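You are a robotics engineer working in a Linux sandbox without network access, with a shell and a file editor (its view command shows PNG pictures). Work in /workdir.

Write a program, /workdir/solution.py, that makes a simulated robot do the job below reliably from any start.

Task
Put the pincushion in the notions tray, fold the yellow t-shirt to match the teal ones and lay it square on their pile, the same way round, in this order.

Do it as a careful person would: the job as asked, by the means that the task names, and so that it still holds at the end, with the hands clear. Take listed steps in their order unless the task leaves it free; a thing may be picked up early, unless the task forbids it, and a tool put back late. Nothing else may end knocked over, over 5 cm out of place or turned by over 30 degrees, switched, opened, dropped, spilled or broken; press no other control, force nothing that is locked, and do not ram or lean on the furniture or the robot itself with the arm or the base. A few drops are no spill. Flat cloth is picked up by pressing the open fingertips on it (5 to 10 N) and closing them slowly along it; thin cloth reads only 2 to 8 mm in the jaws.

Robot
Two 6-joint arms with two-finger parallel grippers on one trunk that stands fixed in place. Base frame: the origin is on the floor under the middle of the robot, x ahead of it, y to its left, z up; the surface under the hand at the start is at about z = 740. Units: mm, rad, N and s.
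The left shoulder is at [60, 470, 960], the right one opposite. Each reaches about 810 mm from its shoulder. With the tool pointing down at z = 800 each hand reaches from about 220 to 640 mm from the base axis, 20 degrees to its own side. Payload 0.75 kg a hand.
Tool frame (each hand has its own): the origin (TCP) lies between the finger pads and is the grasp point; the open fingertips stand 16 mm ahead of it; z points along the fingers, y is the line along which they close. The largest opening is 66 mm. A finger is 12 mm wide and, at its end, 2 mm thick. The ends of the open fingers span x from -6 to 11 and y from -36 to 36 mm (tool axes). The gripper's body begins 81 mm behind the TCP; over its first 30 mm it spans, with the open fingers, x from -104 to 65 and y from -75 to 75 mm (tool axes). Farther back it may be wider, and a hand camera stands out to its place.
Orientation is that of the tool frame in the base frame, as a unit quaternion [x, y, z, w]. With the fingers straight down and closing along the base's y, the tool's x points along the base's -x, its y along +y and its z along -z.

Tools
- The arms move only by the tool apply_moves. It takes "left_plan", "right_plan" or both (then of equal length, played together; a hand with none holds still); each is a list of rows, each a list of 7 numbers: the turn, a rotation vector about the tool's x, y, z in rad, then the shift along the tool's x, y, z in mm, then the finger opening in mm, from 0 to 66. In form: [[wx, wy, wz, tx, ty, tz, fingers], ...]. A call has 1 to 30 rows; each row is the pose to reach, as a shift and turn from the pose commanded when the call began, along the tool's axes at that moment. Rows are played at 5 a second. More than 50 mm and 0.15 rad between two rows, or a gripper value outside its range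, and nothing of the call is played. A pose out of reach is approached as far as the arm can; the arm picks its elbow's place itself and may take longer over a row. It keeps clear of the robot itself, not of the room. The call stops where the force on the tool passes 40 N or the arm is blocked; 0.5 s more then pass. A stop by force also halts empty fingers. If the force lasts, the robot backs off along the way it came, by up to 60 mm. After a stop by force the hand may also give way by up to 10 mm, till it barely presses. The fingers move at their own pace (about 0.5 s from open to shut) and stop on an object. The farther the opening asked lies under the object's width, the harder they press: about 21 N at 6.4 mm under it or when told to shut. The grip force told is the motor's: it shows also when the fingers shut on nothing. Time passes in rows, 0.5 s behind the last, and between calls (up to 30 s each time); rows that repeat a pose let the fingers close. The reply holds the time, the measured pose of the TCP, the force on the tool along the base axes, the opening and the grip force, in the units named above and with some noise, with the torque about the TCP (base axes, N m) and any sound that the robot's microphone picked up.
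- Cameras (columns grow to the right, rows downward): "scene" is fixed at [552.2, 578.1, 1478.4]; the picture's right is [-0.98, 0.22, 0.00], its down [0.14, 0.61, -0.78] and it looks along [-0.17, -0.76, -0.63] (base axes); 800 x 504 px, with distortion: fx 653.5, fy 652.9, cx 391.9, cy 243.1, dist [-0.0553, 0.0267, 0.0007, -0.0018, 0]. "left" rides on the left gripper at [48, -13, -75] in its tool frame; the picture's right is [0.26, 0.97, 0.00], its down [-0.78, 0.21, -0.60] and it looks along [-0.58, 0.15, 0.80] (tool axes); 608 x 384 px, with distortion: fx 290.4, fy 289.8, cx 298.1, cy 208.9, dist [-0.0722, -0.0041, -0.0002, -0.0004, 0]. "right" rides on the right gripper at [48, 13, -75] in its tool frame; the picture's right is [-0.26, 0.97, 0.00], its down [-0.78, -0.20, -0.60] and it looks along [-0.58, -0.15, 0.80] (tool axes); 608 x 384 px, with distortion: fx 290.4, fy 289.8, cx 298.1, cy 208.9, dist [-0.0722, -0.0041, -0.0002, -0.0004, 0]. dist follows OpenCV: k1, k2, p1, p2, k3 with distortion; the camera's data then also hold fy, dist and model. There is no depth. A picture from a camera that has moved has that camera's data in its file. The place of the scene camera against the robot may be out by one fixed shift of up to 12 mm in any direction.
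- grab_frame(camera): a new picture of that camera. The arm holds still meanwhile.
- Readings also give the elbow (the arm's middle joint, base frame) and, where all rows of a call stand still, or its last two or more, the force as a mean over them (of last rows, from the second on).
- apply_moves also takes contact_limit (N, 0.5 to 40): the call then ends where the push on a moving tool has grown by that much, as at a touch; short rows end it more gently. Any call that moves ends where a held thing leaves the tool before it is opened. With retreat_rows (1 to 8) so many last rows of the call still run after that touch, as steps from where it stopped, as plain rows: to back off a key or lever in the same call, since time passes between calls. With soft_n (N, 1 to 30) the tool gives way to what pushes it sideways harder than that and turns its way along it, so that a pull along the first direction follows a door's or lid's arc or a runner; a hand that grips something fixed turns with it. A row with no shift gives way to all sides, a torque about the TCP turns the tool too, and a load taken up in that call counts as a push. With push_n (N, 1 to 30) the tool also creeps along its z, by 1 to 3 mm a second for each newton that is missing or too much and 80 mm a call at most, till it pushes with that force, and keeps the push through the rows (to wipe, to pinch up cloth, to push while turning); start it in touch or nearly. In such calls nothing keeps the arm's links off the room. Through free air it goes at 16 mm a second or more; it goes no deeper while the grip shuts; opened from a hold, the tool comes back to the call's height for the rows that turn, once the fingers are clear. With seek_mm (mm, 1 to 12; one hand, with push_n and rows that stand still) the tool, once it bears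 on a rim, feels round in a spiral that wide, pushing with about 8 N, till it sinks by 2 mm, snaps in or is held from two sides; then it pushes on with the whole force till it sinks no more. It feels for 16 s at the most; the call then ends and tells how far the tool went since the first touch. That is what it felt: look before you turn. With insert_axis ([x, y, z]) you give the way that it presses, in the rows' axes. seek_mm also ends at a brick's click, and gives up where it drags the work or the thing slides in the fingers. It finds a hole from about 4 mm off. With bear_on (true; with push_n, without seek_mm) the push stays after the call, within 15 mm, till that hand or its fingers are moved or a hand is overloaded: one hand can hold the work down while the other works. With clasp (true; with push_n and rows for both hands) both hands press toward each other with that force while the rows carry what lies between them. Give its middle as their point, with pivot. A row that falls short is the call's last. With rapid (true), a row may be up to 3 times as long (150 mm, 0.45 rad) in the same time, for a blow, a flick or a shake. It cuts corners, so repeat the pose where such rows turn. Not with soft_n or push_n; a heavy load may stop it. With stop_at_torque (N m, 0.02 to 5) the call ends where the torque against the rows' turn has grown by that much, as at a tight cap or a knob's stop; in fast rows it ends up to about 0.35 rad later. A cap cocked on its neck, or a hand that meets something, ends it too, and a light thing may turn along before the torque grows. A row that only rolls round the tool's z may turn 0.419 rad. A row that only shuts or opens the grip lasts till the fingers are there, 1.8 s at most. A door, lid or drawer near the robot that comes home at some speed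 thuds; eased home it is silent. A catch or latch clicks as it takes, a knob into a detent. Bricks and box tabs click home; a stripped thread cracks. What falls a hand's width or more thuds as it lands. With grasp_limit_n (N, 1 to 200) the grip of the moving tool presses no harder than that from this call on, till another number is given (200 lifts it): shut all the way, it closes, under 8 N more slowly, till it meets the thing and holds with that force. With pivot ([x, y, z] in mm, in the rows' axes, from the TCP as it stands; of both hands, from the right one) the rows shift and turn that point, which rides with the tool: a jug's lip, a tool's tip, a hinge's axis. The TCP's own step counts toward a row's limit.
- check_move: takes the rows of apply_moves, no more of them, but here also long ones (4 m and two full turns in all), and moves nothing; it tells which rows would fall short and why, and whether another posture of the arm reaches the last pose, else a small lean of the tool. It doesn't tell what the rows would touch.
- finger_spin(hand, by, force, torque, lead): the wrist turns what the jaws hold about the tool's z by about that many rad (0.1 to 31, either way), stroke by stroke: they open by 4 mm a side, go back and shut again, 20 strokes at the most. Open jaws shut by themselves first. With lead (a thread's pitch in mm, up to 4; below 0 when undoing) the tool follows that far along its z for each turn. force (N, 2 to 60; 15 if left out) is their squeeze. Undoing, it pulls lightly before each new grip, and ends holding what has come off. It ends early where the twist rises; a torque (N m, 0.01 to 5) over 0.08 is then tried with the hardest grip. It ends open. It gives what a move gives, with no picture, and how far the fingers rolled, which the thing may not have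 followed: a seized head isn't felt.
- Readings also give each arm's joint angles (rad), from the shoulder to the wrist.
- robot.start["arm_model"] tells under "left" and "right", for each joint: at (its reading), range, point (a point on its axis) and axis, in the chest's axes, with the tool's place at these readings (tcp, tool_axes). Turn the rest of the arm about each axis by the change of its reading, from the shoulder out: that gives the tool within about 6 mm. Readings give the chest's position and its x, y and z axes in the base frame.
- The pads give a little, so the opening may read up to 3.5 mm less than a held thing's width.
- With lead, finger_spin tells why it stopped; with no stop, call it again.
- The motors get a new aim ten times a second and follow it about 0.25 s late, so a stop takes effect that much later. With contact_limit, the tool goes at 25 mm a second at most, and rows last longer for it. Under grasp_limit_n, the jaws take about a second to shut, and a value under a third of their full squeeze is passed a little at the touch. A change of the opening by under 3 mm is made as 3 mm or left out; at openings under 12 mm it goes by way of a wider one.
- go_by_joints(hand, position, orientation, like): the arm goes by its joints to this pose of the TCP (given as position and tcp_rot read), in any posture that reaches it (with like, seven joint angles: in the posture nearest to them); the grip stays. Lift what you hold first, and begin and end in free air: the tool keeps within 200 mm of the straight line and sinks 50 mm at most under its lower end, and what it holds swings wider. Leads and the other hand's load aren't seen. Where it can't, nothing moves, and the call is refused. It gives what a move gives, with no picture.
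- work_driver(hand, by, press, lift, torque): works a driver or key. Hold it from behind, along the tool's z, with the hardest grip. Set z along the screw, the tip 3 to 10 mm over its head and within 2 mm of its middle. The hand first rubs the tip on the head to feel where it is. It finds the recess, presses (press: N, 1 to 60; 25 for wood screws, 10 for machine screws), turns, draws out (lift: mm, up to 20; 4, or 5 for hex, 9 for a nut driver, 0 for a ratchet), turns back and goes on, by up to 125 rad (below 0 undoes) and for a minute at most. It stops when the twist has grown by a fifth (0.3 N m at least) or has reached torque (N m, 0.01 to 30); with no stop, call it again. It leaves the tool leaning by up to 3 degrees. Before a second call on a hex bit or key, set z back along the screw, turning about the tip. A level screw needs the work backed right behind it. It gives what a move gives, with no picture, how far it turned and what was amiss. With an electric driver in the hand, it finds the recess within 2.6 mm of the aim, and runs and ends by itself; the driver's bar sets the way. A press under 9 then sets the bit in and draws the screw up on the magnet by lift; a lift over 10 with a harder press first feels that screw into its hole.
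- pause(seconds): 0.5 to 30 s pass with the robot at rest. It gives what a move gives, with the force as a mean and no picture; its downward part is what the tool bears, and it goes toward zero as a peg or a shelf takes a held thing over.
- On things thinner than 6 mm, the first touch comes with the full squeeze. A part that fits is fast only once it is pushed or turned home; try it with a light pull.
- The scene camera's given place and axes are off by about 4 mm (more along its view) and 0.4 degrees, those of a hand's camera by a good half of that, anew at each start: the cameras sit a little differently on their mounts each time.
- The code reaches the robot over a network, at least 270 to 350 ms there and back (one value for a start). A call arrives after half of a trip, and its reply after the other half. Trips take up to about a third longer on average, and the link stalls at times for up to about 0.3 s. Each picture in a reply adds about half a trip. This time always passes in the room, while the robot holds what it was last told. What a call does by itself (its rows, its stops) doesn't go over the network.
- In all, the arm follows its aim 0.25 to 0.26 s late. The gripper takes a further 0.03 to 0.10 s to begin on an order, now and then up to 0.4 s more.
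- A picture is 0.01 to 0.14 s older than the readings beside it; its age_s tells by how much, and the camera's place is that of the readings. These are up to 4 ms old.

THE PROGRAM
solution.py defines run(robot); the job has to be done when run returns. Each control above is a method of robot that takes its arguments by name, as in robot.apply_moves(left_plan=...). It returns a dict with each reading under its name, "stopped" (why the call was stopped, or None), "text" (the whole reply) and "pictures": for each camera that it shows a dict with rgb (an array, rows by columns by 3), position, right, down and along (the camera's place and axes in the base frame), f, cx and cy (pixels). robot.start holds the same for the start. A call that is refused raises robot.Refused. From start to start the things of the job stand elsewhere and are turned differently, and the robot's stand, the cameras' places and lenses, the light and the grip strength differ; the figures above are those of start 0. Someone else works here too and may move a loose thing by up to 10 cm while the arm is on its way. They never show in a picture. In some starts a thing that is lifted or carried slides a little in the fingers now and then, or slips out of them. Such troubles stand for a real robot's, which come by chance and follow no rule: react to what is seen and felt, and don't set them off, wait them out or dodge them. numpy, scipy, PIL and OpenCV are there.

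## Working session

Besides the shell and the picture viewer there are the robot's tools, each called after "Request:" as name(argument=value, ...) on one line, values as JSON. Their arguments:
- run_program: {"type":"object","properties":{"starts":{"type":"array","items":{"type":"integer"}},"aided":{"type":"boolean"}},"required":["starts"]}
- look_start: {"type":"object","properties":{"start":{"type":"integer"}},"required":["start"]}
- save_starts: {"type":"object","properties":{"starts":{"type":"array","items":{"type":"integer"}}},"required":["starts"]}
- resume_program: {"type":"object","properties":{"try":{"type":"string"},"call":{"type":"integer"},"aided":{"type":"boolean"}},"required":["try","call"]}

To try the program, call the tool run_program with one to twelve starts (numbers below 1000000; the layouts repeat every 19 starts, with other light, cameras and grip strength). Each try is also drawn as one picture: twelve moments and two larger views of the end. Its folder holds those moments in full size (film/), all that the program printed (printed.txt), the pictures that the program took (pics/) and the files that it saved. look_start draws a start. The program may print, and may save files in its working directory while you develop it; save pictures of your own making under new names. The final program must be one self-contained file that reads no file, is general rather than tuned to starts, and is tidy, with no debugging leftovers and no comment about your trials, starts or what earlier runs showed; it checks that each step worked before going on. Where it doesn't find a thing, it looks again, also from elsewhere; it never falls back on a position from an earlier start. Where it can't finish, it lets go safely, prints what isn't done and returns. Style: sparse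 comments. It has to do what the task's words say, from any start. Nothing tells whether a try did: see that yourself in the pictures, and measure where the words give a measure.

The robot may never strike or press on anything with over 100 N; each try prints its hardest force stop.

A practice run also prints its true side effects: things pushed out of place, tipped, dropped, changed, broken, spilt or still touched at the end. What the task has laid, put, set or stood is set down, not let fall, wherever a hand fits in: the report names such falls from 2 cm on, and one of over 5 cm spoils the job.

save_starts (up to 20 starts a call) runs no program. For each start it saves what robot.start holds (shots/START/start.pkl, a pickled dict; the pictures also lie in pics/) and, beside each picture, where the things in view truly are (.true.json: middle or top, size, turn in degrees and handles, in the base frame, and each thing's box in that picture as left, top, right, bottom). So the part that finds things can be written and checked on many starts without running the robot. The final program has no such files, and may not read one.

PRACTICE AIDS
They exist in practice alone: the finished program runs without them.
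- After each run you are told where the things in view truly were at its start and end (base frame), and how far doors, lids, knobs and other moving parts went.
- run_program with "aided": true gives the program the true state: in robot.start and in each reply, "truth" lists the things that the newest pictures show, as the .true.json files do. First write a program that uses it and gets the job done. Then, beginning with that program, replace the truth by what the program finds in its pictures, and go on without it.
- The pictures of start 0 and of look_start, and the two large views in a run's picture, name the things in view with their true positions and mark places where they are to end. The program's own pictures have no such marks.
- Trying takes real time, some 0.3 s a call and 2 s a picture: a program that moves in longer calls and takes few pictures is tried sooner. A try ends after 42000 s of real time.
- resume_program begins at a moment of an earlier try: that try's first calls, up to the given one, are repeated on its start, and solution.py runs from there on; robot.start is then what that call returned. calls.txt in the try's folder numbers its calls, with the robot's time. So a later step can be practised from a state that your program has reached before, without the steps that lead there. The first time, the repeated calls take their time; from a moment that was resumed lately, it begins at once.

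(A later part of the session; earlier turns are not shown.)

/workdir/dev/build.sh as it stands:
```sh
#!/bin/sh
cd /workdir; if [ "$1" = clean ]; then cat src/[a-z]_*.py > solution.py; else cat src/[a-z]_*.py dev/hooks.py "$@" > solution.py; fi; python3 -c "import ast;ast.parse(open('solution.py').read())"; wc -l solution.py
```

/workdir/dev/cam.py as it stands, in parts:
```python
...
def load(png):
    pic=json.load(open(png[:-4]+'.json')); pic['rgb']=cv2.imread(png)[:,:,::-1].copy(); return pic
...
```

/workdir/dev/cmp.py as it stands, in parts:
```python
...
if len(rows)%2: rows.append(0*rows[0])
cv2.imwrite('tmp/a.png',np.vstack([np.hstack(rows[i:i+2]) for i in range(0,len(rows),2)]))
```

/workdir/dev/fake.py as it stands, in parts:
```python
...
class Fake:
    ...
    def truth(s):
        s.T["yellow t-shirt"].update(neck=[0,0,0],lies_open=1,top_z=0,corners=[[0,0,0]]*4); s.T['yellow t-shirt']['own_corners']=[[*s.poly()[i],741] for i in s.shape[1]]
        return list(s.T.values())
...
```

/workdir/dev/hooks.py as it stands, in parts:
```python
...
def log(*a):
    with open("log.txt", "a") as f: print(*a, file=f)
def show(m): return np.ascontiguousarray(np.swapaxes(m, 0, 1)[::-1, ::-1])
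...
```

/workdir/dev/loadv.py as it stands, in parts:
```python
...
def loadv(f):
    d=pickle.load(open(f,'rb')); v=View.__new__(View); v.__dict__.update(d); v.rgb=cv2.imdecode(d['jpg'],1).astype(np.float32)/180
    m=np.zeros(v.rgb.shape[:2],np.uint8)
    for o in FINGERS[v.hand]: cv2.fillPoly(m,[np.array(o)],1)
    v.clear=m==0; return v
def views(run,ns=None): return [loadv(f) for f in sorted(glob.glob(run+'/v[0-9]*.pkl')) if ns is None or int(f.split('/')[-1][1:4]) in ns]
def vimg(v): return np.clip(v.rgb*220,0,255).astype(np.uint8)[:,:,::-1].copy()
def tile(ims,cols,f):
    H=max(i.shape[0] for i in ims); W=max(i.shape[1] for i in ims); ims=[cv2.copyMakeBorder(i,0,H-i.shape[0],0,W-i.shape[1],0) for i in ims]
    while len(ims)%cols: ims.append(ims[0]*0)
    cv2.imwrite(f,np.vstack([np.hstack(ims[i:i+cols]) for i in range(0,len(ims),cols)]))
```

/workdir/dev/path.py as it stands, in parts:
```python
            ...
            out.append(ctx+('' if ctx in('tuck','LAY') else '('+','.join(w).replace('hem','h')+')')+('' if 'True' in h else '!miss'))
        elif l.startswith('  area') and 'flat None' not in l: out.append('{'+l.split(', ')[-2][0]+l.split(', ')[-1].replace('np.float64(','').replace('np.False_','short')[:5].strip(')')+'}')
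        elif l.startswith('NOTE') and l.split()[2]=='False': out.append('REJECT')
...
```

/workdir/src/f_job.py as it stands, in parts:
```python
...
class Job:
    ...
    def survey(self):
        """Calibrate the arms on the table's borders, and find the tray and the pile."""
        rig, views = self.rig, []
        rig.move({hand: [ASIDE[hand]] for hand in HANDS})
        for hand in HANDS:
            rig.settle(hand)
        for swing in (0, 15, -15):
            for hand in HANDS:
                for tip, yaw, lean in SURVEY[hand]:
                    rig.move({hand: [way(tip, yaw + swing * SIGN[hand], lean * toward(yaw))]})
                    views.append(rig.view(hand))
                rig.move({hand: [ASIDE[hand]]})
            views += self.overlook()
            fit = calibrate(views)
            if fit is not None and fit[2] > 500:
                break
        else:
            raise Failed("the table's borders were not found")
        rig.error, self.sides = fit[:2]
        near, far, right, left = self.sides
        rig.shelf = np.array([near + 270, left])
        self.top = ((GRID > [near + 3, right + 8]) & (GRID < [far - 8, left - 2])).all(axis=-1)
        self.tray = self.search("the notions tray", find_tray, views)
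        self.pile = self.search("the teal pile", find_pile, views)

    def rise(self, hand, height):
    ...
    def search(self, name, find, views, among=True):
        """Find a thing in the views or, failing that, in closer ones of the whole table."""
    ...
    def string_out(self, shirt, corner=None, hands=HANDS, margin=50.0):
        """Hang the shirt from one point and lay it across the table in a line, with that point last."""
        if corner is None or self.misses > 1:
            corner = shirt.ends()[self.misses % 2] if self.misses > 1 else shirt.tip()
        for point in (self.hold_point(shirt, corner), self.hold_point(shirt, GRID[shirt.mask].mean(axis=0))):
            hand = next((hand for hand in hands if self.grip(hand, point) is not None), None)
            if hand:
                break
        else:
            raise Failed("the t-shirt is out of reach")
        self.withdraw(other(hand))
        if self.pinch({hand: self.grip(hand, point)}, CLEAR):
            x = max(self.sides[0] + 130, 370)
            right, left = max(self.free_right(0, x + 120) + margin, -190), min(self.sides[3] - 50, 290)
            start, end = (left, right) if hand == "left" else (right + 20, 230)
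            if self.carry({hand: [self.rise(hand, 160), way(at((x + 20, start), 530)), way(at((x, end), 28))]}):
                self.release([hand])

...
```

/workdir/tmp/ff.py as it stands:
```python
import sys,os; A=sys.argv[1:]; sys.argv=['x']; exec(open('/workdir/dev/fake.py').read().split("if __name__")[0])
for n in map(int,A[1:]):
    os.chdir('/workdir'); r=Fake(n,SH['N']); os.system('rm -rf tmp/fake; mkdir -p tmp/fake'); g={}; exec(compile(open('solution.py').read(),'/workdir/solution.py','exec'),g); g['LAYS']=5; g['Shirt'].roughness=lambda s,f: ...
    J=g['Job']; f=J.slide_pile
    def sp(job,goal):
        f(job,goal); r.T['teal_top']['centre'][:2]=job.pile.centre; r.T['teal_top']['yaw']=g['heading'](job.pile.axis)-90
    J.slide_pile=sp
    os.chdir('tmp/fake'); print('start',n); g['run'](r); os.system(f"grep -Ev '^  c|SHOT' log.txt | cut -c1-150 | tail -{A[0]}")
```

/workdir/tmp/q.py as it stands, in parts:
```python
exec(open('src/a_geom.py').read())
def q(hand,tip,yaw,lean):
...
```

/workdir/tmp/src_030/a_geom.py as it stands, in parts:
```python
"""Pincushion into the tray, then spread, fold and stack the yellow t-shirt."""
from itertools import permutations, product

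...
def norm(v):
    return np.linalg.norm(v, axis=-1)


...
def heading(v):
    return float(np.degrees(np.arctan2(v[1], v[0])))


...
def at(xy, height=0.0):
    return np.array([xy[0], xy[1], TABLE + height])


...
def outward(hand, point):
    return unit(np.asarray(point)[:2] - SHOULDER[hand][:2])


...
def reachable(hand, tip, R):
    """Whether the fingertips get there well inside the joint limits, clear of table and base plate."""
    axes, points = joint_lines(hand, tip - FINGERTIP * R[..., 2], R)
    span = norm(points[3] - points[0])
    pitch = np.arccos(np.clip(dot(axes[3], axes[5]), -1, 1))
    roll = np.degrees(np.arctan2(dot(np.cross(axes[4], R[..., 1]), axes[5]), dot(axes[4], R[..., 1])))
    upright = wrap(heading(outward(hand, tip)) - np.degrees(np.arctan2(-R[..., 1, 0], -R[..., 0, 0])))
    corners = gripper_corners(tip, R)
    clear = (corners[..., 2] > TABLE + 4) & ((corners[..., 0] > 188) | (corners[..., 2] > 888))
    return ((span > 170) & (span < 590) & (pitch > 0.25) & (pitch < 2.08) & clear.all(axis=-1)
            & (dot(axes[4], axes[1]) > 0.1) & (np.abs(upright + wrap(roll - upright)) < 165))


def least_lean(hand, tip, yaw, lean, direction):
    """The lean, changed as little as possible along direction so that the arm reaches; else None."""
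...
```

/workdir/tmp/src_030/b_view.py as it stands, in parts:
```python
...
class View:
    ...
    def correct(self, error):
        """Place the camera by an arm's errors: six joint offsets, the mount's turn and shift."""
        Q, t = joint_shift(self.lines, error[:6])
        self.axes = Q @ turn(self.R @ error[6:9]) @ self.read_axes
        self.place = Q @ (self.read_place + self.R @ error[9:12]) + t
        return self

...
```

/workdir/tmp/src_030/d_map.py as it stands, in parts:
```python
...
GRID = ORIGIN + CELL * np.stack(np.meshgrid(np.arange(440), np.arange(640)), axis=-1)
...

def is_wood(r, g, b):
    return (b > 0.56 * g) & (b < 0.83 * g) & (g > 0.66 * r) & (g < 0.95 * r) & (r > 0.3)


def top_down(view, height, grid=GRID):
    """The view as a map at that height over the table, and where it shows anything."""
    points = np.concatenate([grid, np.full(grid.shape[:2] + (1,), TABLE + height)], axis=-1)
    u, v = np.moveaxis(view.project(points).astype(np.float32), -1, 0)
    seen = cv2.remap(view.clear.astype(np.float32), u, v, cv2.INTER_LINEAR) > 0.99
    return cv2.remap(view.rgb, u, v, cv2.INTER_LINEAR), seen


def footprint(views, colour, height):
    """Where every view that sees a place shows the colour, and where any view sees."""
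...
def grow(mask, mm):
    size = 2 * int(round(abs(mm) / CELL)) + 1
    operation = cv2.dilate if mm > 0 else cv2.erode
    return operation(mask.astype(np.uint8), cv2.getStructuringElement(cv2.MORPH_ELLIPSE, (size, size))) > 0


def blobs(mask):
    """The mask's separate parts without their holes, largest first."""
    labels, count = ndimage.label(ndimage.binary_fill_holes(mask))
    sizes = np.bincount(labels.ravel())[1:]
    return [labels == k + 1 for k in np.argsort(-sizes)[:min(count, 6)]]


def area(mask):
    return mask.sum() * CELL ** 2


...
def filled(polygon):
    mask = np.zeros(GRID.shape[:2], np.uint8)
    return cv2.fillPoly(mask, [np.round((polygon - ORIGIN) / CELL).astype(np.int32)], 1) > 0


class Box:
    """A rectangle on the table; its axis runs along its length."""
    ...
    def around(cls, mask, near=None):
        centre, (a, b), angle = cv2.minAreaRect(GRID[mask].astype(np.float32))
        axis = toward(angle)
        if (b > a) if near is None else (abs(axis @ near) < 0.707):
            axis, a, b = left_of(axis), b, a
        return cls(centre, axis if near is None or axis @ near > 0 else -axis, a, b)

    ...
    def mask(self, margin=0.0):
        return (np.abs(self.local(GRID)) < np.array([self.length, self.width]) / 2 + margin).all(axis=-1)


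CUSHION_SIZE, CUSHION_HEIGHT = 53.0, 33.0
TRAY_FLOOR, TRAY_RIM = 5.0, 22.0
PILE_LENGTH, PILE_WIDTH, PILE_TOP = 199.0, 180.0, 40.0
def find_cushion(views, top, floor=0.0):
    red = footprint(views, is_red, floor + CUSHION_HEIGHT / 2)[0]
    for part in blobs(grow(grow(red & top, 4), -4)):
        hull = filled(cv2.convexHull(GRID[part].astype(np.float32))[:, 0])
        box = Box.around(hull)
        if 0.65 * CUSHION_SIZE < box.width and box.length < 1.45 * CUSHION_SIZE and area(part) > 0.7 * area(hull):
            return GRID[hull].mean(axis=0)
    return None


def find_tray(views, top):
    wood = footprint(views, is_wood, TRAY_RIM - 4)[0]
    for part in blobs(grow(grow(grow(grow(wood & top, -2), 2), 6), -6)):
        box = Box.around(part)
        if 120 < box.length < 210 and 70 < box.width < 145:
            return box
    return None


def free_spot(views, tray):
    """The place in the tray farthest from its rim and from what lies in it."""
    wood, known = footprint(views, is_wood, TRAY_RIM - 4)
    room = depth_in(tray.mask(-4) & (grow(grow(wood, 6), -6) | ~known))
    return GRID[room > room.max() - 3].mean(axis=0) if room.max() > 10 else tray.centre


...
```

```bash
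cd /workdir && grep -H -B4 -A3 "TEXT" runs/031_*/log.txt | sed 's/runs.031_//; s/.log.txt//' | cut -c1-200 | head -70; grep -B12 -A3 SEARCHED runs/031_start119/log.txt | cut -c1-160 | head -60
```

```text
start116-PINCH {'right': ([372.0, -256.0], 'A@32')}
start116-  c230 t=571.2 w=3939 | r [372, -256, 802, 34, 0, 0, 30] err [ 0.8 -0.6 -0.5] F [1 2 2] op 30.0 
start116-  c231 t=574.7 w=4006 | r [370, -258, 774, 34, 0, 0, 0] err [ 0.6 11.   8.4] F [-6  2 12] op 3.5 
start116-  held True
start116:  TEXT ['right hand out of reach, approached as far as the arm can: row 27 (row 27: joint 2 at its end (1 is at the shoulder); short by 3.0 mm and 0.0 rad)']
start116-  c232 t=581.0 w=4068 | r [364, 222, 767, 35, 21, 49, 0] err [0. 0. 0.] F [ -6 -15   3] op 0.4 right hand out of reach, approached as far as the arm can
start116-  c233 t=583.0 w=4083 | r [364, 222, 817, 35, 21, 49, 34] err [ 1.8  6.2 20.5] F [ 5 12 -6] op 33.5 
start116-  c234 t=586.7 w=4086 | r [260, -260, 1100, 30, 0, 0, 66] err [ 0.7 -7.   7.2] F [-1  0 -4] op 63.6 
--
start121-PINCH {'right': ([348.0, -322.0], 'B@37')}
start121-  c142 t=326.2 w=2128 | r [348, -322, 802, 27, 0, 0, 30] err [-2.1 -0.2 -0.5] F [0 0 2] op 30.1 
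start121-  c143 t=329.8 w=2217 | r [346, -323, 776, 27, 0, 0, 0] err [4.3 7.3 7.3] F [-4  2 13] op 3.1 
start121-  held True
start121:  TEXT ['right hand out of reach, approached as far as the arm can: row 28 (row 28: joint 2 at its end (1 is at the shoulder); short by 6.0 mm and 0.0 rad)']
start121-  c144 t=336.4 w=2307 | r [368, 221, 771, 27, 21, 49, 0] err [0. 0. 0.] F [ -6 -10   3] op 2.8 right hand out of reach, approached as far as the arm can
start121-  c145 t=339.6 w=2349 | r [368, 110, 765, 27, 9, 17, 0] err [ 0.4 10.2 16.3] F [ -6 -12   2] op 2.8 
start121-  c146 t=341.7 w=2379 | r [368, 110, 815, 27, 9, 17, 34] err [-0.   6.3 17.2] F [ 0  2 -4] op 33.8 
--
start127-PINCH {'right': ([374.0, -396.0], 'B@47')}
start127-  c188 t=443.4 w=2820 | r [374, -396, 802, 13, 0, 0, 30] err [-0.2 -1.1 -0.6] F [1 0 3] op 29.9 
start127-  c189 t=446.8 w=2892 | r [372, -396, 776, 13, 0, 0, 0] err [3.3 5.1 7.8] F [-4  2 17] op 3.7 
start127-  held True
start127:  TEXT ['right hand out of reach, approached as far as the arm can: row 1 (row 1: joint 2 at its end (1 is at the shoulder); short by 5.0 mm and 0.0 rad)']
start127-  c191 t=454.4 w=2989 | r [366, 221, 768, 13, 22, 49, 0] err [0. 0. 0.] F [ -7 -15   3] op 3.5 right hand out of reach, approached as far as the arm can
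start127-  c192 t=457.6 w=3030 | r [366, 110, 765, 13, 8, 16, 0] err [ 4.   8.2 18.1] F [ -8 -14   2] op 3.5 
start127-  c193 t=459.6 w=3057 | r [366, 110, 815, 13, 9, 17, 34] err [ 4.3  5.7 22. ] F [ 5 10 -2] op 34.5 
--
start129-PINCH {'right': ([374.0, -308.0], 'B@42')}
start129-  c165 t=366.5 w=2149 | r [374, -308, 802, 27, 0, 0, 30] err [-0.5 -0.8 -1.2] F [0 0 3] op 29.9 
start129-  c166 t=369.9 w=2216 | r [372, -309, 775, 27, 0, 0, 0] err [6.  3.8 9. ] F [-4  0 14] op 3.4 
start129-  held True
start129:  TEXT ['right hand out of reach, approached as far as the arm can: row 27 (row 27: joint 2 at its end (1 is at the shoulder); short by 4.0 mm and 0.0 rad)']
start129-  c167 t=376.2 w=2292 | r [366, 223, 773, 27, 22, 49, 0] err [0. 0. 0.] F [ -4 -14   4] op 2.5 right hand out of reach, approached as far as the arm can
start129-  c168 t=379.5 w=2337 | r [366, 110, 765, 27, 8, 16, 0] err [ 3.7  6.8 12.6] F [ -6 -13   2] op 2.3 
start129-  c169 t=381.5 w=2369 | r [366, 110, 815, 27, 9, 17, 34] err [ 2.4  4.2 10.9] F [ 6 11 -2] op 34.4 
--
start129-PINCH {'right': ([390.0, -308.0], 'hem0@3')}
start129-  c277 t=647.2 w=3912 | r [390, -308, 802, 26, 0, 0, 30] err [ 0.6 -1.2  0.2] F [1 0 2] op 29.7 
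start129-  c278 t=650.6 w=3978 | r [388, -309, 774, 26, 0, 0, 0] err [ 6.8  9.  11.8] F [-2  3 18] op 4.7 
start129-  held True
start129:  TEXT ['right hand out of reach, approached as far as the arm can: row 28 (row 28: joint 2 at its end (1 is at the shoulder); short by 6.0 mm and 0.0 rad)']
start129-  c279 t=657.1 w=4069 | r [368, 220, 771, 26, 22, 49, 0] err [0. 0. 0.] F [ -7 -13   3] op 2.7 right hand out of reach, approached as far as the arm can
start129-  c280 t=660.3 w=4100 | r [368, 110, 765, 26, 9, 17, 0] err [ 1.8  9.6 17.6] F [ -6 -12   2] op 2.7 
start129-  c281 t=662.4 w=4121 | r [368, 110, 815, 26, 9, 17, 34] err [ 0.8  6.5 17.3] F [ 1  1 -4] op 33.7 
--
start129-PINCH {'right': ([390.0, -304.0], 'hem0@7')}
start129-  c389 t=926.2 w=5576 | r [390, -304, 802, 27, 0, 0, 30] err [ 0.6 -1.8  0.2] F [ 2 -1  2] op 30.1 
start129-  c390 t=929.6 w=5634 | r [387, -305, 774, 27, 0, 0, 0] err [ 5.   8.  10.4] F [-4  2 15] op 5.0 
start129-  held True
start129:  TEXT ['right hand out of reach, approached as far as the arm can: row 28 (row 28: joint 2 at its end (1 is at the shoulder); short by 5.0 mm and 0.0 rad)']
start129-  c391 t=936.1 w=5704 | r [367, 221, 772, 26, 22, 49, 0] err [0. 0. 0.] F [ -5 -13   3] op 4.5 right hand out of reach, approached as far as the arm can
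start129-  c392 t=939.3 w=5739 | r [367, 110, 765, 26, 8, 16, 0] err [ 2.7  8.8 16.7] F [ -7 -12   2] op 4.3 
start129-  c393 t=941.5 w=5770 | r [367, 110, 815, 26, 9, 17, 34] err [ 2.   7.1 17.2] F [ 7 14 -2] op 34.4 
--
start132-PINCH {'right': ([484.0, -318.0], 'hem0@28')}
start132-  c157 t=369.2 w=1980 | r [484, -318, 802, 20, 0, 0, 30] err [ 0.1 -0.7 -0.4] F [0 1 2] op 29.5 
start132-  c158 t=372.9 w=2078 | r [480, -319, 772, 20, 0, 0, 0] err [ 5.9  4.2 10.6] F [-5  0  7] op 2.7 
start132-  held True
start132:  TEXT ['right hand out of reach, approached as far as the arm can: row 1 (row 1: joint 2 at its end (1 is at the shoulder); short by 5.0 mm and 0.0 rad)']
start132-  c160 t=380.6 w=2160 | r [367, 221, 772, 19, 22, 49, 0] err [0. 0. 0.] F [ -4 -13   3] op 2.5 right hand out of reach, approached as far as the arm can
start132-  c161 t=384.0 w=2205 | r [367, 110, 765, 19, 8, 16, 0] err [ 1.4  8.8 15.4] F [ -6 -14   2] op 2.5 
start132-  c162 t=386.1 w=2235 | r [367, 110, 815, 19, 9, 17, 34] err [ 0.9  6.5 16.1] F [ 4 10 -3] op 33.6 
--
start132-PINCH {'right': ([594.0, -164.0], 'B@9')}
start132-  c262 t=663.9 w=4180 | r [594, -164, 762, 30, 6, 3, 30] err [ 2.9 -1.8  0.2] F [-12  -8   1] op 29.5 
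start132-  c263 t=667.6 w=4219 | r [591, -166, 732, 30, 6, 3, 0] err [ 5.   4.7 11.2] F [-11  -6   8] op 3.9 
start132-  held True
start132:  TEXT ['right hand out of reach, approached as far as the arm can: row 3 (row 3: joint 2 at its end (1 is at the shoulder); short by 5.0 mm and 0.0 rad)']
start132-  c265 t=675.7 w=4325 | r [367, 221, 771, 30, 21, 49, 0] err [0. 0. 0.] F [ -6 -13   2] op 3.6 right hand out of reach, approached as far as the arm can
start132-  c266 t=679.2 w=4371 | r [367, 110, 765, 30, 8, 16, 0] err [ 2.5  8.3 15.2] F [ -6 -10   2] op 3.6 
< survey None
  c31 t=52.5 w=54 | l [260, 260, 1100, -30, 0, 0, 66] err [ 0.8  0.2 -0.5] F [ 4 -4  3] op 66.0 
  c32 t=55.0 w=55 | r [491, -346, 970, 16, -12, -3, 66] err [ 0.  -2.5 -0.5] F [0 0 2] op 66.0 
  c34 t=58.0 w=58 | l [260, 260, 1100, -30, 0, 0, 66] err [ 0.6  1.3 -1. ] F [ 3 -3  3] op 66.0 | r [260, -260, 1100, 30, 0, 0, 66] err [-0.7 -1.1  1.4] F [ 0  
  c35 t=59.7 w=59 | l [277, 250, 1060, -45, -8, 9, 66] err [0.5 0.1 0.4] F [-4  4 -4] op 66.0 
  c37 t=62.4 w=62 | l [515, 235, 1060, -27, 4, -2, 66] err [-0.4  1.8 -0.4] F [-10   5  -5] op 66.0 
  c39 t=65.1 w=64 | l [260, 260, 1100, -30, 0, 0, 66] err [ 0.1 -0.5 -0.7] F [ 4 -4  3] op 66.0 
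  c40 t=67.0 w=66 | r [284, -193, 1060, 51, -8, -9, 66] err [-0.7 -1.   1.1] F [-4 -5 -3] op 66.0 
  c42 t=69.5 w=68 | r [503, -190, 1060, 32, 6, 4, 66] err [-0.9 -3.9 -0.3] F [-9 -5 -5] op 66.0 
  c44 t=72.7 w=71 | r [250, -433, 1060, 11, -12, -2, 66] err [ 0.7 -0.   0.3] F [4 2 2] op 66.0 
  c46 t=75.6 w=74 | r [522, -424, 1060, 6, -9, -1, 66] err [-2.   1.2  1.1] F [-10  -1  -5] op 66.0 
  c48 t=78.9 w=77 | r [260, -260, 1100, 30, 0, 0, 66] err [ 0.4 -1.4 -0.7] F [4 3 3] op 66.0 
SEARCHED the notions tray
  c49 t=82.1 w=82 | l [329, 178, 1137, -3, -18, -11, 66] err [-0.4  0.5 -0.2] F [-7  5 -6] op 66.0 | r [345, -142, 1150, -19, -19, 21, 66] err [-0.1 -1.  -0.1] 
  c52 t=85.5 w=86 | l [260, 260, 1100, -30, 0, 0, 66] err [ 0.9  0.2 -0.1] F [ 4 -2  3] op 66.0 
> take_cushion c52
--
< set_cushion None
  c59 t=102.4 w=104 | l [260, 260, 1100, -30, 0, 0, 66] err [-0.3  1.4 -0.8] F [ 2 -2  1] op 66.0 
  c60 t=104.2 w=105 | r [495, -346, 970, 16, -12, -3, 66] err [-0.7 -0.6 -0.1] F [9 3 1] op 64.2 
  c62 t=107.3 w=108 | l [260, 260, 1100, -30, 0, 0, 66] err [-0.5  1.4 -0.7] F [ 1 -2  1] op 66.0 | r [260, -260, 1100, 30, 0, 0, 66] err [-0.1 -0.2  0.8] F [ 0
  c63 t=108.9 w=109 | l [277, 250, 1060, -45, -8, 9, 66] err [-0.7 -0.3  1. ] F [-4  2 -4] op 66.0 
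  c65 t=111.7 w=112 | l [515, 235, 1060, -27, 4, -2, 66] err [-0.9  2.   0.4] F [-10   5  -5] op 66.0 
  c67 t=114.4 w=115 | l [260, 260, 1100, -30, 0, 0, 66] err [-1.   0.1 -0.4] F [ 3 -2  2] op 66.0 
  c68 t=116.2 w=116 | r [284, -193, 1060, 51, -8, -9, 66] err [-0.3 -1.7  0.2] F [-4 -5 -4] op 64.2 
  c70 t=118.8 w=119 | r [503, -190, 1060, 32, 6, 4, 66] err [-0.6 -2.3 -0.5] F [-9 -6 -5] op 64.2 
  c72 t=122.0 w=122 | r [250, -433, 1060, 11, -12, -2, 66] err [-0.2  1.4 -0.2] F [4 1 2] op 64.2 
  c74 t=124.9 w=125 | r [522, -424, 1060, 6, -9, -1, 66] err [-0.8 -0.3  1.7] F [-10   0  -5] op 64.2 
  c76 t=128.1 w=128 | r [260, -260, 1100, 30, 0, 0, 66] err [-0.7 -2.4  0.4] F [4 3 2] op 64.2 
SEARCHED the notions tray
> spread c76
  c77 t=131.4 w=131 | l [329, 178, 1137, -3, -18, -11, 66] err [-0.5  0.1  0.2] F [-7  5 -6] op 66.0 | r [345, -142, 1150, -19, -19, 21, 66] err [-0.8 -0.1  0. 
SHOT 1 see c79 v32 {'own_corners': [[320.0, -48.0, 741.0], [345.0, 11.0, 741.0], [378.0, 55.0, 741.0], [417.0, -68.0, 741.0]], 'neck': [376.0, 10.0, 772.0], 'li
```

```bash
cd /workdir && cat dev/loadv.py; python3 - <<'E'
import pickle
s=pickle.load(open('shots/0/start.pkl','rb'))
m=s['arm_model']['right']
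print([ (j['range']) for j in (m['joints'] if 'joints' in m else m)])
E
ls runs/031_start119/v01[4-9]* runs/031_start119/v02[0-4]*
```

```text
import pickle,glob,sys
exec(''.join(open(f).read() for f in sorted(glob.glob('/workdir/src/[a-y]_*.py'))))
_h=open('/workdir/dev/hooks.py').read(); exec(_h[_h.index('def mosaic'):_h.index('def shot')]); exec(_h[_h.index('def show'):_h.index('class Spy')])
np.set_printoptions(suppress=True,linewidth=200,precision=1)
def loadv(f):
    d=pickle.load(open(f,'rb')); v=View.__new__(View); v.__dict__.update(d); v.rgb=cv2.imdecode(d['jpg'],1).astype(np.float32)/180
    m=np.zeros(v.rgb.shape[:2],np.uint8)
    for o in FINGERS[v.hand]: cv2.fillPoly(m,[np.array(o)],1)
    v.clear=m==0; return v
def views(run,ns=None): return [loadv(f) for f in sorted(glob.glob(run+'/v[0-9]*.pkl')) if ns is None or int(f.split('/')[-1][1:4]) in ns]
def vimg(v): return np.clip(v.rgb*220,0,255).astype(np.uint8)[:,:,::-1].copy()
def tile(ims,cols,f):
    H=max(i.shape[0] for i in ims); W=max(i.shape[1] for i in ims); ims=[cv2.copyMakeBorder(i,0,H-i.shape[0],0,W-i.shape[1],0) for i in ims]
    while len(ims)%cols: ims.append(ims[0]*0)
    cv2.imwrite(f,np.vstack([np.hstack(ims[i:i+cols]) for i in range(0,len(ims),cols)]))
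runs/031_start119/v014_right.pkl
runs/031_start119/v015_left.pkl
runs/031_start119/v016_left.pkl
runs/031_start119/v017_right.pkl
runs/031_start119/v018_right.pkl
runs/031_start119/v019_right.pkl
runs/031_start119/v020_right.pkl
runs/031_start119/v021_left.pkl
runs/031_start119/v022_right.pkl
runs/031_start119/v023_right.pkl
runs/031_start119/v024_right.pklTraceback (most recent call last):
  File "<stdin>", line 4, in <module>
TypeError: string indices must be integers, not 'str'
```

```bash
cd /workdir && python3 - <<'E'
import pickle
s=pickle.load(open('shots/0/start.pkl','rb'))
m=s['arm_model']['right']
print({k:v for k,v in m.items() if 'range' in k} or m)
exec(open('dev/loadv.py').read())
v=loadv('runs/031_start119/v014_right.pkl'); v2=loadv('runs/031_start119/v024_right.pkl')
ims=[]
for w in (v,v2):
    wood=footprint([w],is_wood,TRAY_RIM-4)[0]
    ims+=[vimg(w), cv2.resize(show(wood[130:330,150:380]).astype(np.uint8)[...,None].repeat(3,2)*255,None,fx=1.6,fy=1.6)]
    for p in blobs(grow(grow(grow(grow(wood, -2), 2), 6), -6)): b=Box.around(p); print(b.centre,b.length,b.width)
tile(ims,2,'tmp/a.png')
E
```

```text
{'range': [[-3.05433, 3.05433], [-1.81514, 1.22173], [0.0, 0.0], [0.03491, 3.10669], [-3.05433, 3.05433], [-1.8326, 2.19911], [-3.05433, 3.05433]]}
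[ 880.3 -274.2] 537.3447875976562 122.22138977050781
[ 559.8 -677.1] 367.8781433105469 149.1352081298828
[ 514.  -366.8] 258.3024597167969 186.6829071044922
[ 764.9 -399.2] 170.75816345214844 87.93885040283203
[ 692.6 -430. ] 80.20478057861328 6.832648277282715
[ 696. -356.] 52.0 8.0
[ 873.9 -275.5] 529.8275146484375 142.5504608154297
[ 563.8 -674.7] 366.1439514160156 148.07334899902344
[ 511.8 -360.4] 247.98353576660156 195.3965606689453
[ 743.2 -397.1] 163.82827758789062 61.96506881713867
[ 824.1 -468.7] 74.25581359863281 34.9398307800293
[ 693.5 -389.8] 128.53323364257812 11.932120323181152
```

View /workdir/tmp/a.png

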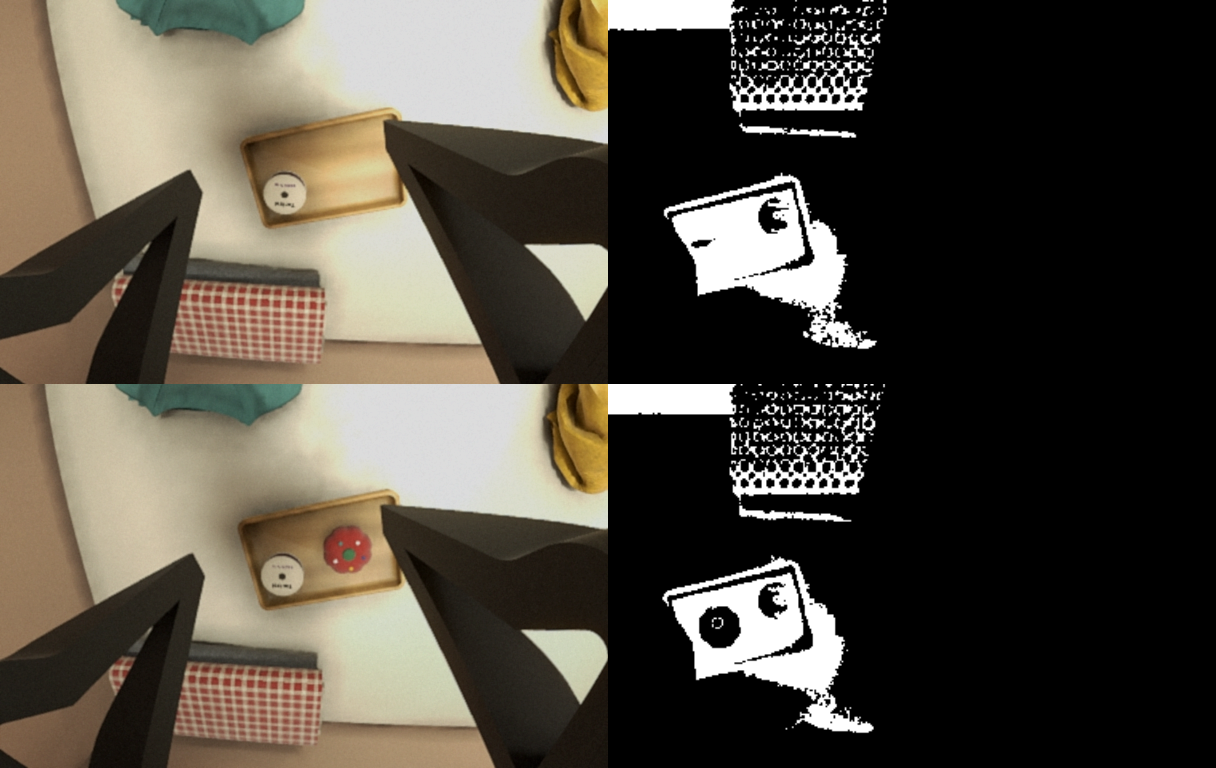

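```bash
cd /workdir && cat > tmp/t1.py <<'E'
exec(open('dev/loadv.py').read())
import re,os
old=find_tray
def wood(pale): return lambda r,g,b: (b > 0.5 * g) & (b < pale * g) & (g > 0.66 * r) & (g < 0.95 * r) & (r > 0.3)
def new(views, top):
    boxes=[]
    for pale in (0.83,0.79,0.75):
        w = footprint(views, wood(pale), TRAY_RIM - 4)[0]
        for part in blobs(grow(grow(grow(grow(w & top, -2), 2), 6), -6)):
            box = Box.around(part)
            if 120 < box.length < 210 and 70 < box.width < 145: boxes.append((abs(box.length-170)+abs(box.width-110),pale,area(part)/box.length/box.width,box))
    return min(boxes,key=lambda b:b[0],default=None)
for d in sorted(glob.glob('runs/031_*')+glob.glob('runs/023_*')+glob.glob('runs/022_*')):
    S=pickle.load(open(d+'/state.pkl','rb')); near,far,right,left=S['sides']; top=((GRID > [near + 3, right + 8]) & (GRID < [far - 8, left - 2])).all(axis=-1)
    V=views(d,range(1,15)); 
    for v in V: v.correct(S['error'][v.hand])
    T=V[-1].truth['notions tray']['top'][:2]; out=[d[5:]]
    for vs in (V[:13],V[13:]):
        o=old(vs,top); n=new(vs,top)
        out+=['|',o and (round(norm(o.centre-T)),round(o.length),round(o.width)), n and (round(norm(n[3].centre-T)),round(n[3].length),round(n[3].width),n[1],round(n[2],2))]
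    rgb,seen=top_down(V[13],10); m=(norm(GRID-T)<25)&seen; px=rgb[m]; out+=[np.percentile(px[:,2]/px[:,1],[5,50,95]).round(2).tolist()]
    print(*out)
E
timeout 570 python3 tmp/t1.py 2>&1 | sed 's/np.float64//g'
```

```text
Traceback (most recent call last):
  File "/workdir/tmp/t1.py", line 21, in <module>
    rgb,seen=top_down(V[13],10); m=(norm(GRID-T)<25)&seen; px=rgb[m]; out+=[np.percentile(px[:,2]/px[:,1],[5,50,95]).round(2).tolist()]
                                                                            ~~~~~~~~~~~~~^^^^^^^^^^^^^^^^^^^^^^^^^^^
IndexError: index -1 is out of bounds for axis 0 with size 0
```

```bash
cd /workdir && python3 - <<'E'
s=open('tmp/t1.py').read()
s=s.replace("glob.glob('runs/031_*')+glob.glob('runs/023_*')+glob.glob('runs/022_*')","glob.glob('runs/031_*')+glob.glob('runs/023_*')")
s=s.replace("out+=[np.percentile(px[:,2]/px[:,1],[5,50,95]).round(2).tolist()]","out+=[[round(float(q),2) for q in np.percentile(px[:,2]/px[:,1],[5,50,95])] if len(px) else 0]")
open('tmp/t1.py','w').write(s)
E
timeout 570 python3 tmp/t1.py 2>&1 | sed 's/np.float64//g' | tail -30
```

```text
Traceback (most recent call last):
  File "/workdir/tmp/t1.py", line 14, in <module>
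    S=pickle.load(open(d+'/state.pkl','rb')); near,far,right,left=S['sides']; top=((GRID > [near + 3, right + 8]) & (GRID < [far - 8, left - 2])).all(axis=-1)
                  ~~~~^^^^^^^^^^^^^^^^^^^^^
FileNotFoundError: [Errno 2] No such file or directory: 'runs/023_start100/state.pkl'
```

```bash
cd /workdir && sed -i "s/^    S=pickle.load/    if not os.path.exists(d+'\/state.pkl'): continue\n    S=pickle.load/" tmp/t1.py && timeout 570 python3 tmp/t1.py 2>&1 | sed 's/np.float64//g' | tail -30
```

```text
023_start103 | (9, 164, 113) (10, 163, 110, 0.79, (0.8)) | (9, 168, 109) (9, 168, 109, 0.83, (0.94)) [0.72, 0.74, 0.76]
023_start105 | (3, 169, 110) (3, 170, 110, 0.83, (0.8)) | (7, 165, 114) (7, 165, 114, 0.83, (0.92)) [0.72, 0.75, 0.78]
023_start107 | (8, 164, 108) (8, 164, 108, 0.83, (0.77)) | (7, 170, 112) (7, 170, 112, 0.83, (0.92)) [0.71, 0.74, 0.77]
023_start109 | (2, 170, 109) (2, 170, 110, 0.83, (0.81)) | (4, 172, 114) (3, 170, 112, 0.75, (0.45)) [0.71, 0.75, 0.8]
023_start111 | (1, 168, 110) (1, 168, 110, 0.83, (0.69)) | (4, 166, 112) (4, 165, 110, 0.79, (0.76)) [0.72, 0.76, 0.79]
023_start112 | (3, 166, 107) (3, 166, 107, 0.83, (0.73)) | (8, 162, 112) (7, 161, 111, 0.79, (0.55)) [0.72, 0.77, 0.81]
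023_start113 | (3, 171, 114) (2, 167, 111, 0.75, (0.45)) | (5, 172, 115) (5, 170, 112, 0.75, (0.54)) [0.68, 0.73, 0.78]
023_start98 | (6, 167, 108) (6, 167, 108, 0.83, (0.82)) | (8, 171, 112) (7, 170, 111, 0.79, (0.65)) [0.69, 0.75, 0.79]
023_start99 | (2, 161, 106) (1, 166, 106, 0.83, (0.77)) | (5, 166, 109) (5, 166, 109, 0.83, (0.95)) [0.71, 0.77, 0.79]
031_start114 | (6, 171, 108) (6, 171, 108, 0.83, (0.81)) | (8, 168, 110) (8, 168, 110, 0.83, (0.92)) [0.72, 0.78, 0.8]
031_start115 | (7, 166, 109) (7, 166, 109, 0.83, (0.82)) | (9, 163, 111) (9, 163, 111, 0.83, (0.87)) [0.7, 0.74, 0.79]
031_start116 | (10, 167, 113) (10, 167, 113, 0.83, (0.8)) | (9, 171, 112) (9, 169, 110, 0.79, (0.65)) [0.74, 0.76, 0.79]
031_start117 | (5, 169, 111) (5, 169, 111, 0.83, (0.82)) | (5, 172, 113) (5, 169, 111, 0.75, (0.5)) [0.7, 0.75, 0.78]
031_start119 | (1, 168, 108) (1, 168, 108, 0.83, (0.79)) | (221, 171, 88) (6, 172, 116, 0.75, (0.9)) [0.61, 0.66, 0.72]
031_start120 | (7, 164, 114) (7, 165, 114, 0.83, (0.8)) | (5, 172, 112) (5, 169, 110, 0.79, (0.76)) [0.72, 0.75, 0.77]
031_start121 | (6, 168, 108) (6, 168, 108, 0.83, (0.79)) | (8, 171, 112) (8, 169, 111, 0.79, (0.56)) [0.73, 0.78, 0.82]
031_start123 | (2, 168, 112) (2, 168, 112, 0.83, (0.78)) | (4, 171, 112) (3, 169, 111, 0.79, (0.91)) [0.7, 0.73, 0.76]
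031_start125 | (3, 167, 109) (3, 168, 109, 0.83, (0.76)) | (8, 173, 113) (8, 172, 111, 0.79, (0.6)) [0.73, 0.76, 0.8]
031_start127 | (5, 169, 109) (5, 169, 109, 0.83, (0.8)) | (5, 169, 112) (5, 167, 110, 0.79, (0.62)) [0.73, 0.78, 0.8]
031_start129 | (5, 167, 111) (5, 167, 111, 0.83, (0.82)) | (3, 170, 110) (3, 170, 110, 0.83, (0.77)) [0.73, 0.75, 0.77]
031_start132 | (3, 170, 113) (2, 168, 111, 0.79, (0.76)) | (4, 170, 113) (4, 169, 112, 0.79, (0.58)) [0.7, 0.75, 0.78]
```

```bash
cd /workdir && cat > tmp/t2.py <<'E'
exec(open('dev/loadv.py').read())
import re,os
for d in sorted(glob.glob('runs/031_*')+glob.glob('runs/023_*')):
    if not os.path.exists(d+'/state.pkl'): continue
    S=pickle.load(open(d+'/state.pkl','rb')); near,far,right,left=S['sides']; top=((GRID > [near + 3, right + 8]) & (GRID < [far - 8, left - 2])).all(axis=-1)
    n=int(re.search(r'SHOT 1 see c\d+ v(\d+)',open(d+'/log.txt').read())[1]); V=views(d,range(12,n-1)); out=[d[5:]]; good=[]; bad=[]
    for vs in [V[:2]]+[[v] for v in V[2:]]:
        for v in vs: v.correct(S['error'][v.hand])
        red = footprint(vs, is_red, CUSHION_HEIGHT / 2)[0]; T=vs[-1].truth['pincushion']['centre'][:2]
        for part in blobs(grow(grow(red & top, 4), -4)):
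            if area(part)<500: continue
            hull = filled(cv2.convexHull(GRID[part].astype(np.float32))[:, 0]); box = Box.around(hull)
            ok=0.65 * CUSHION_SIZE < box.width and box.length < 1.45 * CUSHION_SIZE and area(part) > 0.7 * area(hull)
            (good if norm(box.centre-T)<40 else bad).append(f"{'*' if ok else ''}{area(red&hull)/area(hull):.2f}")
    print(*out,*good,'| other',*bad)
E
timeout 570 python3 tmp/t2.py 2>&1 | tail -30
```

```text
023_start103 *0.74 *0.84 *0.85 *0.81 *0.84 | other 0.31 0.35
023_start105 *0.70 *0.85 *0.85 *0.81 *0.85 *0.83 *0.85 *0.85 | other 0.45 0.37 0.46 0.39
023_start107 *0.72 *0.84 *0.87 *0.81 *0.84 *0.85 *0.82 *0.83 | other
023_start109 *0.73 *0.84 0.77 *0.84 *0.86 *0.84 *0.84 *0.84 | other 0.34 0.36 0.33
023_start111 *0.76 *0.85 *0.87 *0.83 *0.83 *0.82 *0.85 *0.87 *0.85 *0.83 | other
023_start112 *0.75 *0.84 *0.85 *0.81 *0.84 *0.86 *0.82 *0.85 | other 0.33 0.29 0.32
023_start113 *0.77 *0.87 *0.87 *0.82 *0.87 *0.86 *0.84 *0.84 | other 0.34 0.33 0.35
023_start98 *0.71 *0.82 *0.83 *0.82 *0.88 | other 0.43 0.38
023_start99 *0.76 *0.86 *0.86 *0.84 *0.85 | other 0.40 0.41
031_start114 *0.74 *0.85 *0.85 *0.82 *0.85 | other 0.31 0.30
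031_start115 *0.74 *0.85 *0.85 *0.83 *0.86 | other 0.37 0.31
031_start116 *0.71 *0.84 *0.86 *0.83 *0.83 | other 0.38
031_start117 *0.72 *0.85 *0.83 *0.82 *0.85 | other 0.50
031_start119 *0.74 *0.85 *0.86 *0.80 *0.84 *0.88 *0.85 *0.83 0.82 | other 0.30
031_start120 *0.76 *0.85 *0.86 *0.85 *0.84 *0.84 *0.83 *0.84 | other 0.38 0.48 0.38 0.51 0.37
031_start121 *0.72 *0.84 *0.83 *0.82 *0.84 | other
031_start123 *0.83 *0.84 *0.85 *0.84 *0.84 | other 0.38 0.35 0.44 0.61
031_start125 *0.85 *0.86 *0.89 *0.83 *0.84 *0.85 *0.84 *0.84 | other 0.36 0.43 0.43 0.43
031_start127 *0.86 *0.83 0.89 *0.82 *0.85 *0.86 *0.83 *0.84 | other 0.42 0.43 0.46 0.38 0.37 0.39 0.39
031_start129 *0.85 *0.87 *0.83 *0.86 *0.87 *0.84 *0.84 | other
031_start132 *0.76 *0.88 *0.86 *0.80 *0.86 *0.86 *0.84 *0.86 | other 0.35 0.42 0.34 0.35
```

```bash
cd /workdir && python3 - <<'E'
s=open('src/d_map.py').read()
s=s.replace('''def is_wood(r, g, b):
    return (b > 0.56 * g) & (b < 0.83 * g) & (g > 0.66 * r) & (g < 0.95 * r) & (r > 0.3)
''','''def is_wood(r, g, b, pale=0.83):
    return (b > 0.53 * g) & (b < pale * g) & (g > 0.66 * r) & (g < 0.95 * r) & (r > 0.3)
''')
s=s.replace('''TRAY_FLOOR, TRAY_RIM = 5.0, 22.0''','''TRAY_LENGTH, TRAY_WIDTH, TRAY_FLOOR, TRAY_RIM = 170.0, 110.0, 5.0, 22.0''')
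old=s[s.index('def find_tray'):s.index('def free_spot')]
new='''def find_tray(views, top):
    """The patch of wood colour nearest the tray's size. In warm light, shadows pass for pale wood."""
    def misfit(box):
        return abs(box.length - TRAY_LENGTH) + 2 * abs(box.width - TRAY_WIDTH)

    woods = [footprint(views, partial(is_wood, pale=pale), TRAY_RIM - 4)[0] & top for pale in (0.83, 0.79, 0.75)]
    boxes = [Box.around(part) for wood in woods for part in blobs(grow(grow(grow(wood, -2), 8), -6))]
    return min((box for box in boxes if misfit(box) < 40), key=misfit, default=None)


'''
s=s.replace(old,new)
s=s.replace('''        if 0.65 * CUSHION_SIZE < box.width and box.length < 1.45 * CUSHION_SIZE and area(part) > 0.7 * area(hull):''','''        if 0.65 * CUSHION_SIZE < box.width and box.length < 1.45 * CUSHION_SIZE and red[hull].mean() > 0.62:''')
open('src/d_map.py','w').write(s)
s=open('src/a_geom.py').read()
s=s.replace("from itertools import","from functools import partial\nfrom itertools import")
s=s.replace('''    return ((span > 170) & (span < 590) & (pitch > 0.25) & (pitch < 2.08) & clear.all(axis=-1)
''','''    elbow = (points[2] - points[0])[..., 2]
    return ((span > 170) & (span < 590) & (elbow > 58) & (pitch > 0.25) & (pitch < 2.08) & clear.all(axis=-1)
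''')
open('src/a_geom.py','w').write(s)
s=open('src/f_job.py').read()
s=s.replace("(right + 20, 230)","(right + 20, 200)")
s=s.replace('''        self.tray = self.search("the notions tray", find_tray, views)
        return views
''','''        self.tray = self.search("the notions tray", find_tray, views, self.tray.mask(120))
        return views
''')
open('src/f_job.py','w').write(s)
E
cat > tmp/t1.py <<'E'
exec(open('dev/loadv.py').read())
import re,os
for d in sorted(glob.glob('runs/031_*')+glob.glob('runs/023_*')):
    if not os.path.exists(d+'/state.pkl'): continue
    S=pickle.load(open(d+'/state.pkl','rb')); near,far,right,left=S['sides']; top=((GRID > [near + 3, right + 8]) & (GRID < [far - 8, left - 2])).all(axis=-1)
    n=int(re.search(r'SHOT 1 see c\d+ v(\d+)',open(d+'/log.txt').read())[1]); V=views(d,range(1,n-1))
    for v in V: v.correct(S['error'][v.hand])
    T=V[-1].truth['notions tray']['top'][:2]; out=[d[5:]]
    for vs in (V[:13],V[13:14],V[-1:]):
        o=find_tray(vs,top); out+=[o and (round(norm(o.centre-T)),round(o.length),round(o.width))]
    print(*out)
for y in (170,190,200,210,230):
    tip=at((370,y),28); print(y,least_lean('right',tip,27,np.zeros(2),outward('right',tip)))
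for x in (600,650,700,720,740):
    for y in (30,-100,-200):
        tip=at((x,y),0); l=least_lean('right',tip,heading(outward('right',tip)),np.zeros(2),outward('right',tip)); print((x,y),l is not None and round(norm(l)),end='; ')
E
timeout 570 python3 tmp/t1.py 2>&1 | tail -30
```

```text
023_start103 (10, 165, 111) (9, 170, 111) (9, 169, 110)
023_start105 (3, 170, 110) (7, 163, 113) (7, 168, 113)
023_start107 (8, 164, 108) (7, 168, 111) (7, 168, 111)
023_start109 (2, 172, 110) (4, 170, 112) (4, 170, 112)
023_start111 (1, 168, 110) (4, 165, 110) (4, 165, 110)
023_start112 (3, 166, 107) (7, 161, 111) (5, 169, 112)
023_start113 (2, 167, 111) (5, 170, 112) (5, 170, 113)
023_start98 (6, 170, 109) (7, 172, 112) (7, 171, 112)
023_start99 (1, 166, 106) (5, 166, 109) (5, 165, 110)
031_start114 (6, 173, 110) (7, 169, 111) (8, 170, 111)
031_start115 (7, 166, 109) (9, 163, 111) (11, 159, 111)
031_start116 (10, 167, 113) (9, 169, 110) (9, 169, 111)
031_start117 (5, 170, 110) (5, 172, 112) (5, 171, 111)
031_start119 (1, 168, 108) (6, 171, 116) (7, 172, 111)
031_start120 (7, 162, 112) (6, 171, 112) (6, 171, 112)
031_start121 (6, 171, 109) (8, 170, 111) (7, 170, 112)
031_start123 (2, 167, 110) (3, 169, 111) (3, 169, 112)
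031_start125 (3, 168, 109) (8, 172, 111) (8, 172, 112)
031_start127 (5, 171, 109) (5, 169, 110) (5, 169, 110)
031_start129 (5, 167, 110) (3, 171, 110) (4, 172, 110)
031_start132 (2, 168, 111) (4, 169, 112) (4, 170, 113)
170 [15.3 31.5]
190 [17.9 38. ]
200 [19.3 41.7]
210 None
230 None
(600, 30) False; (600, -100) 18; (600, -200) 4; (650, 30) False; (650, -100) 31; (650, -200) 16; (700, 30) False; (700, -100) False; (700, -200) 31; (720, 30) False; (720, -100) False; (720, -200) 39; (740, 30) False; (740, -100) False; (740, -200) False; 
```

```bash
cd /workdir && sed -i 's/(right + 20, 200)/(right + 20, 190)/' src/f_job.py && dev/build.sh dev/z0.py && timeout 550 python3 tmp/ff.py 1 4 8 10 12 14 16 17 2>&1 | cut -c1-200 | tail -30; cp -r src tmp/src_034
```

```text
1507 solution.py
< let_go None
< let_go None
< let_go None
< let_go None
< let_go None
< let_go None
< let_go None
start 4
Not done: the yellow t-shirt is not folded neatly on the pile in its place (the t-shirt could not be spread out).
wall 49 t 845.9499999999977
start 8
Not done: the yellow t-shirt is not folded neatly on the pile in its place (the t-shirt could not be taken off the pile for another fold).
wall 22 t 429.8499999999996
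start 10
Not done: the yellow t-shirt is not folded neatly on the pile in its place (the t-shirt could not be taken off the pile for another fold).
wall 20 t 419.24999999999966
start 12
Not done: the yellow t-shirt is not folded neatly on the pile in its place (the t-shirt could not be taken off the pile for another fold).
wall 20 t 414.44999999999976
start 14
Not done: the yellow t-shirt is not folded neatly on the pile in its place (the t-shirt could not be taken off the pile for another fold).
wall 21 t 404.34999999999985
start 16
Not done: the yellow t-shirt is not folded neatly on the pile in its place (the t-shirt could not be taken off the pile for another fold).
wall 20 t 428.39999999999986
start 17
Not done: the yellow t-shirt is not folded neatly on the pile in its place (the left hand can't reach [ 214. -238.  804.]).
wall 14 t 255.40000000000023
```

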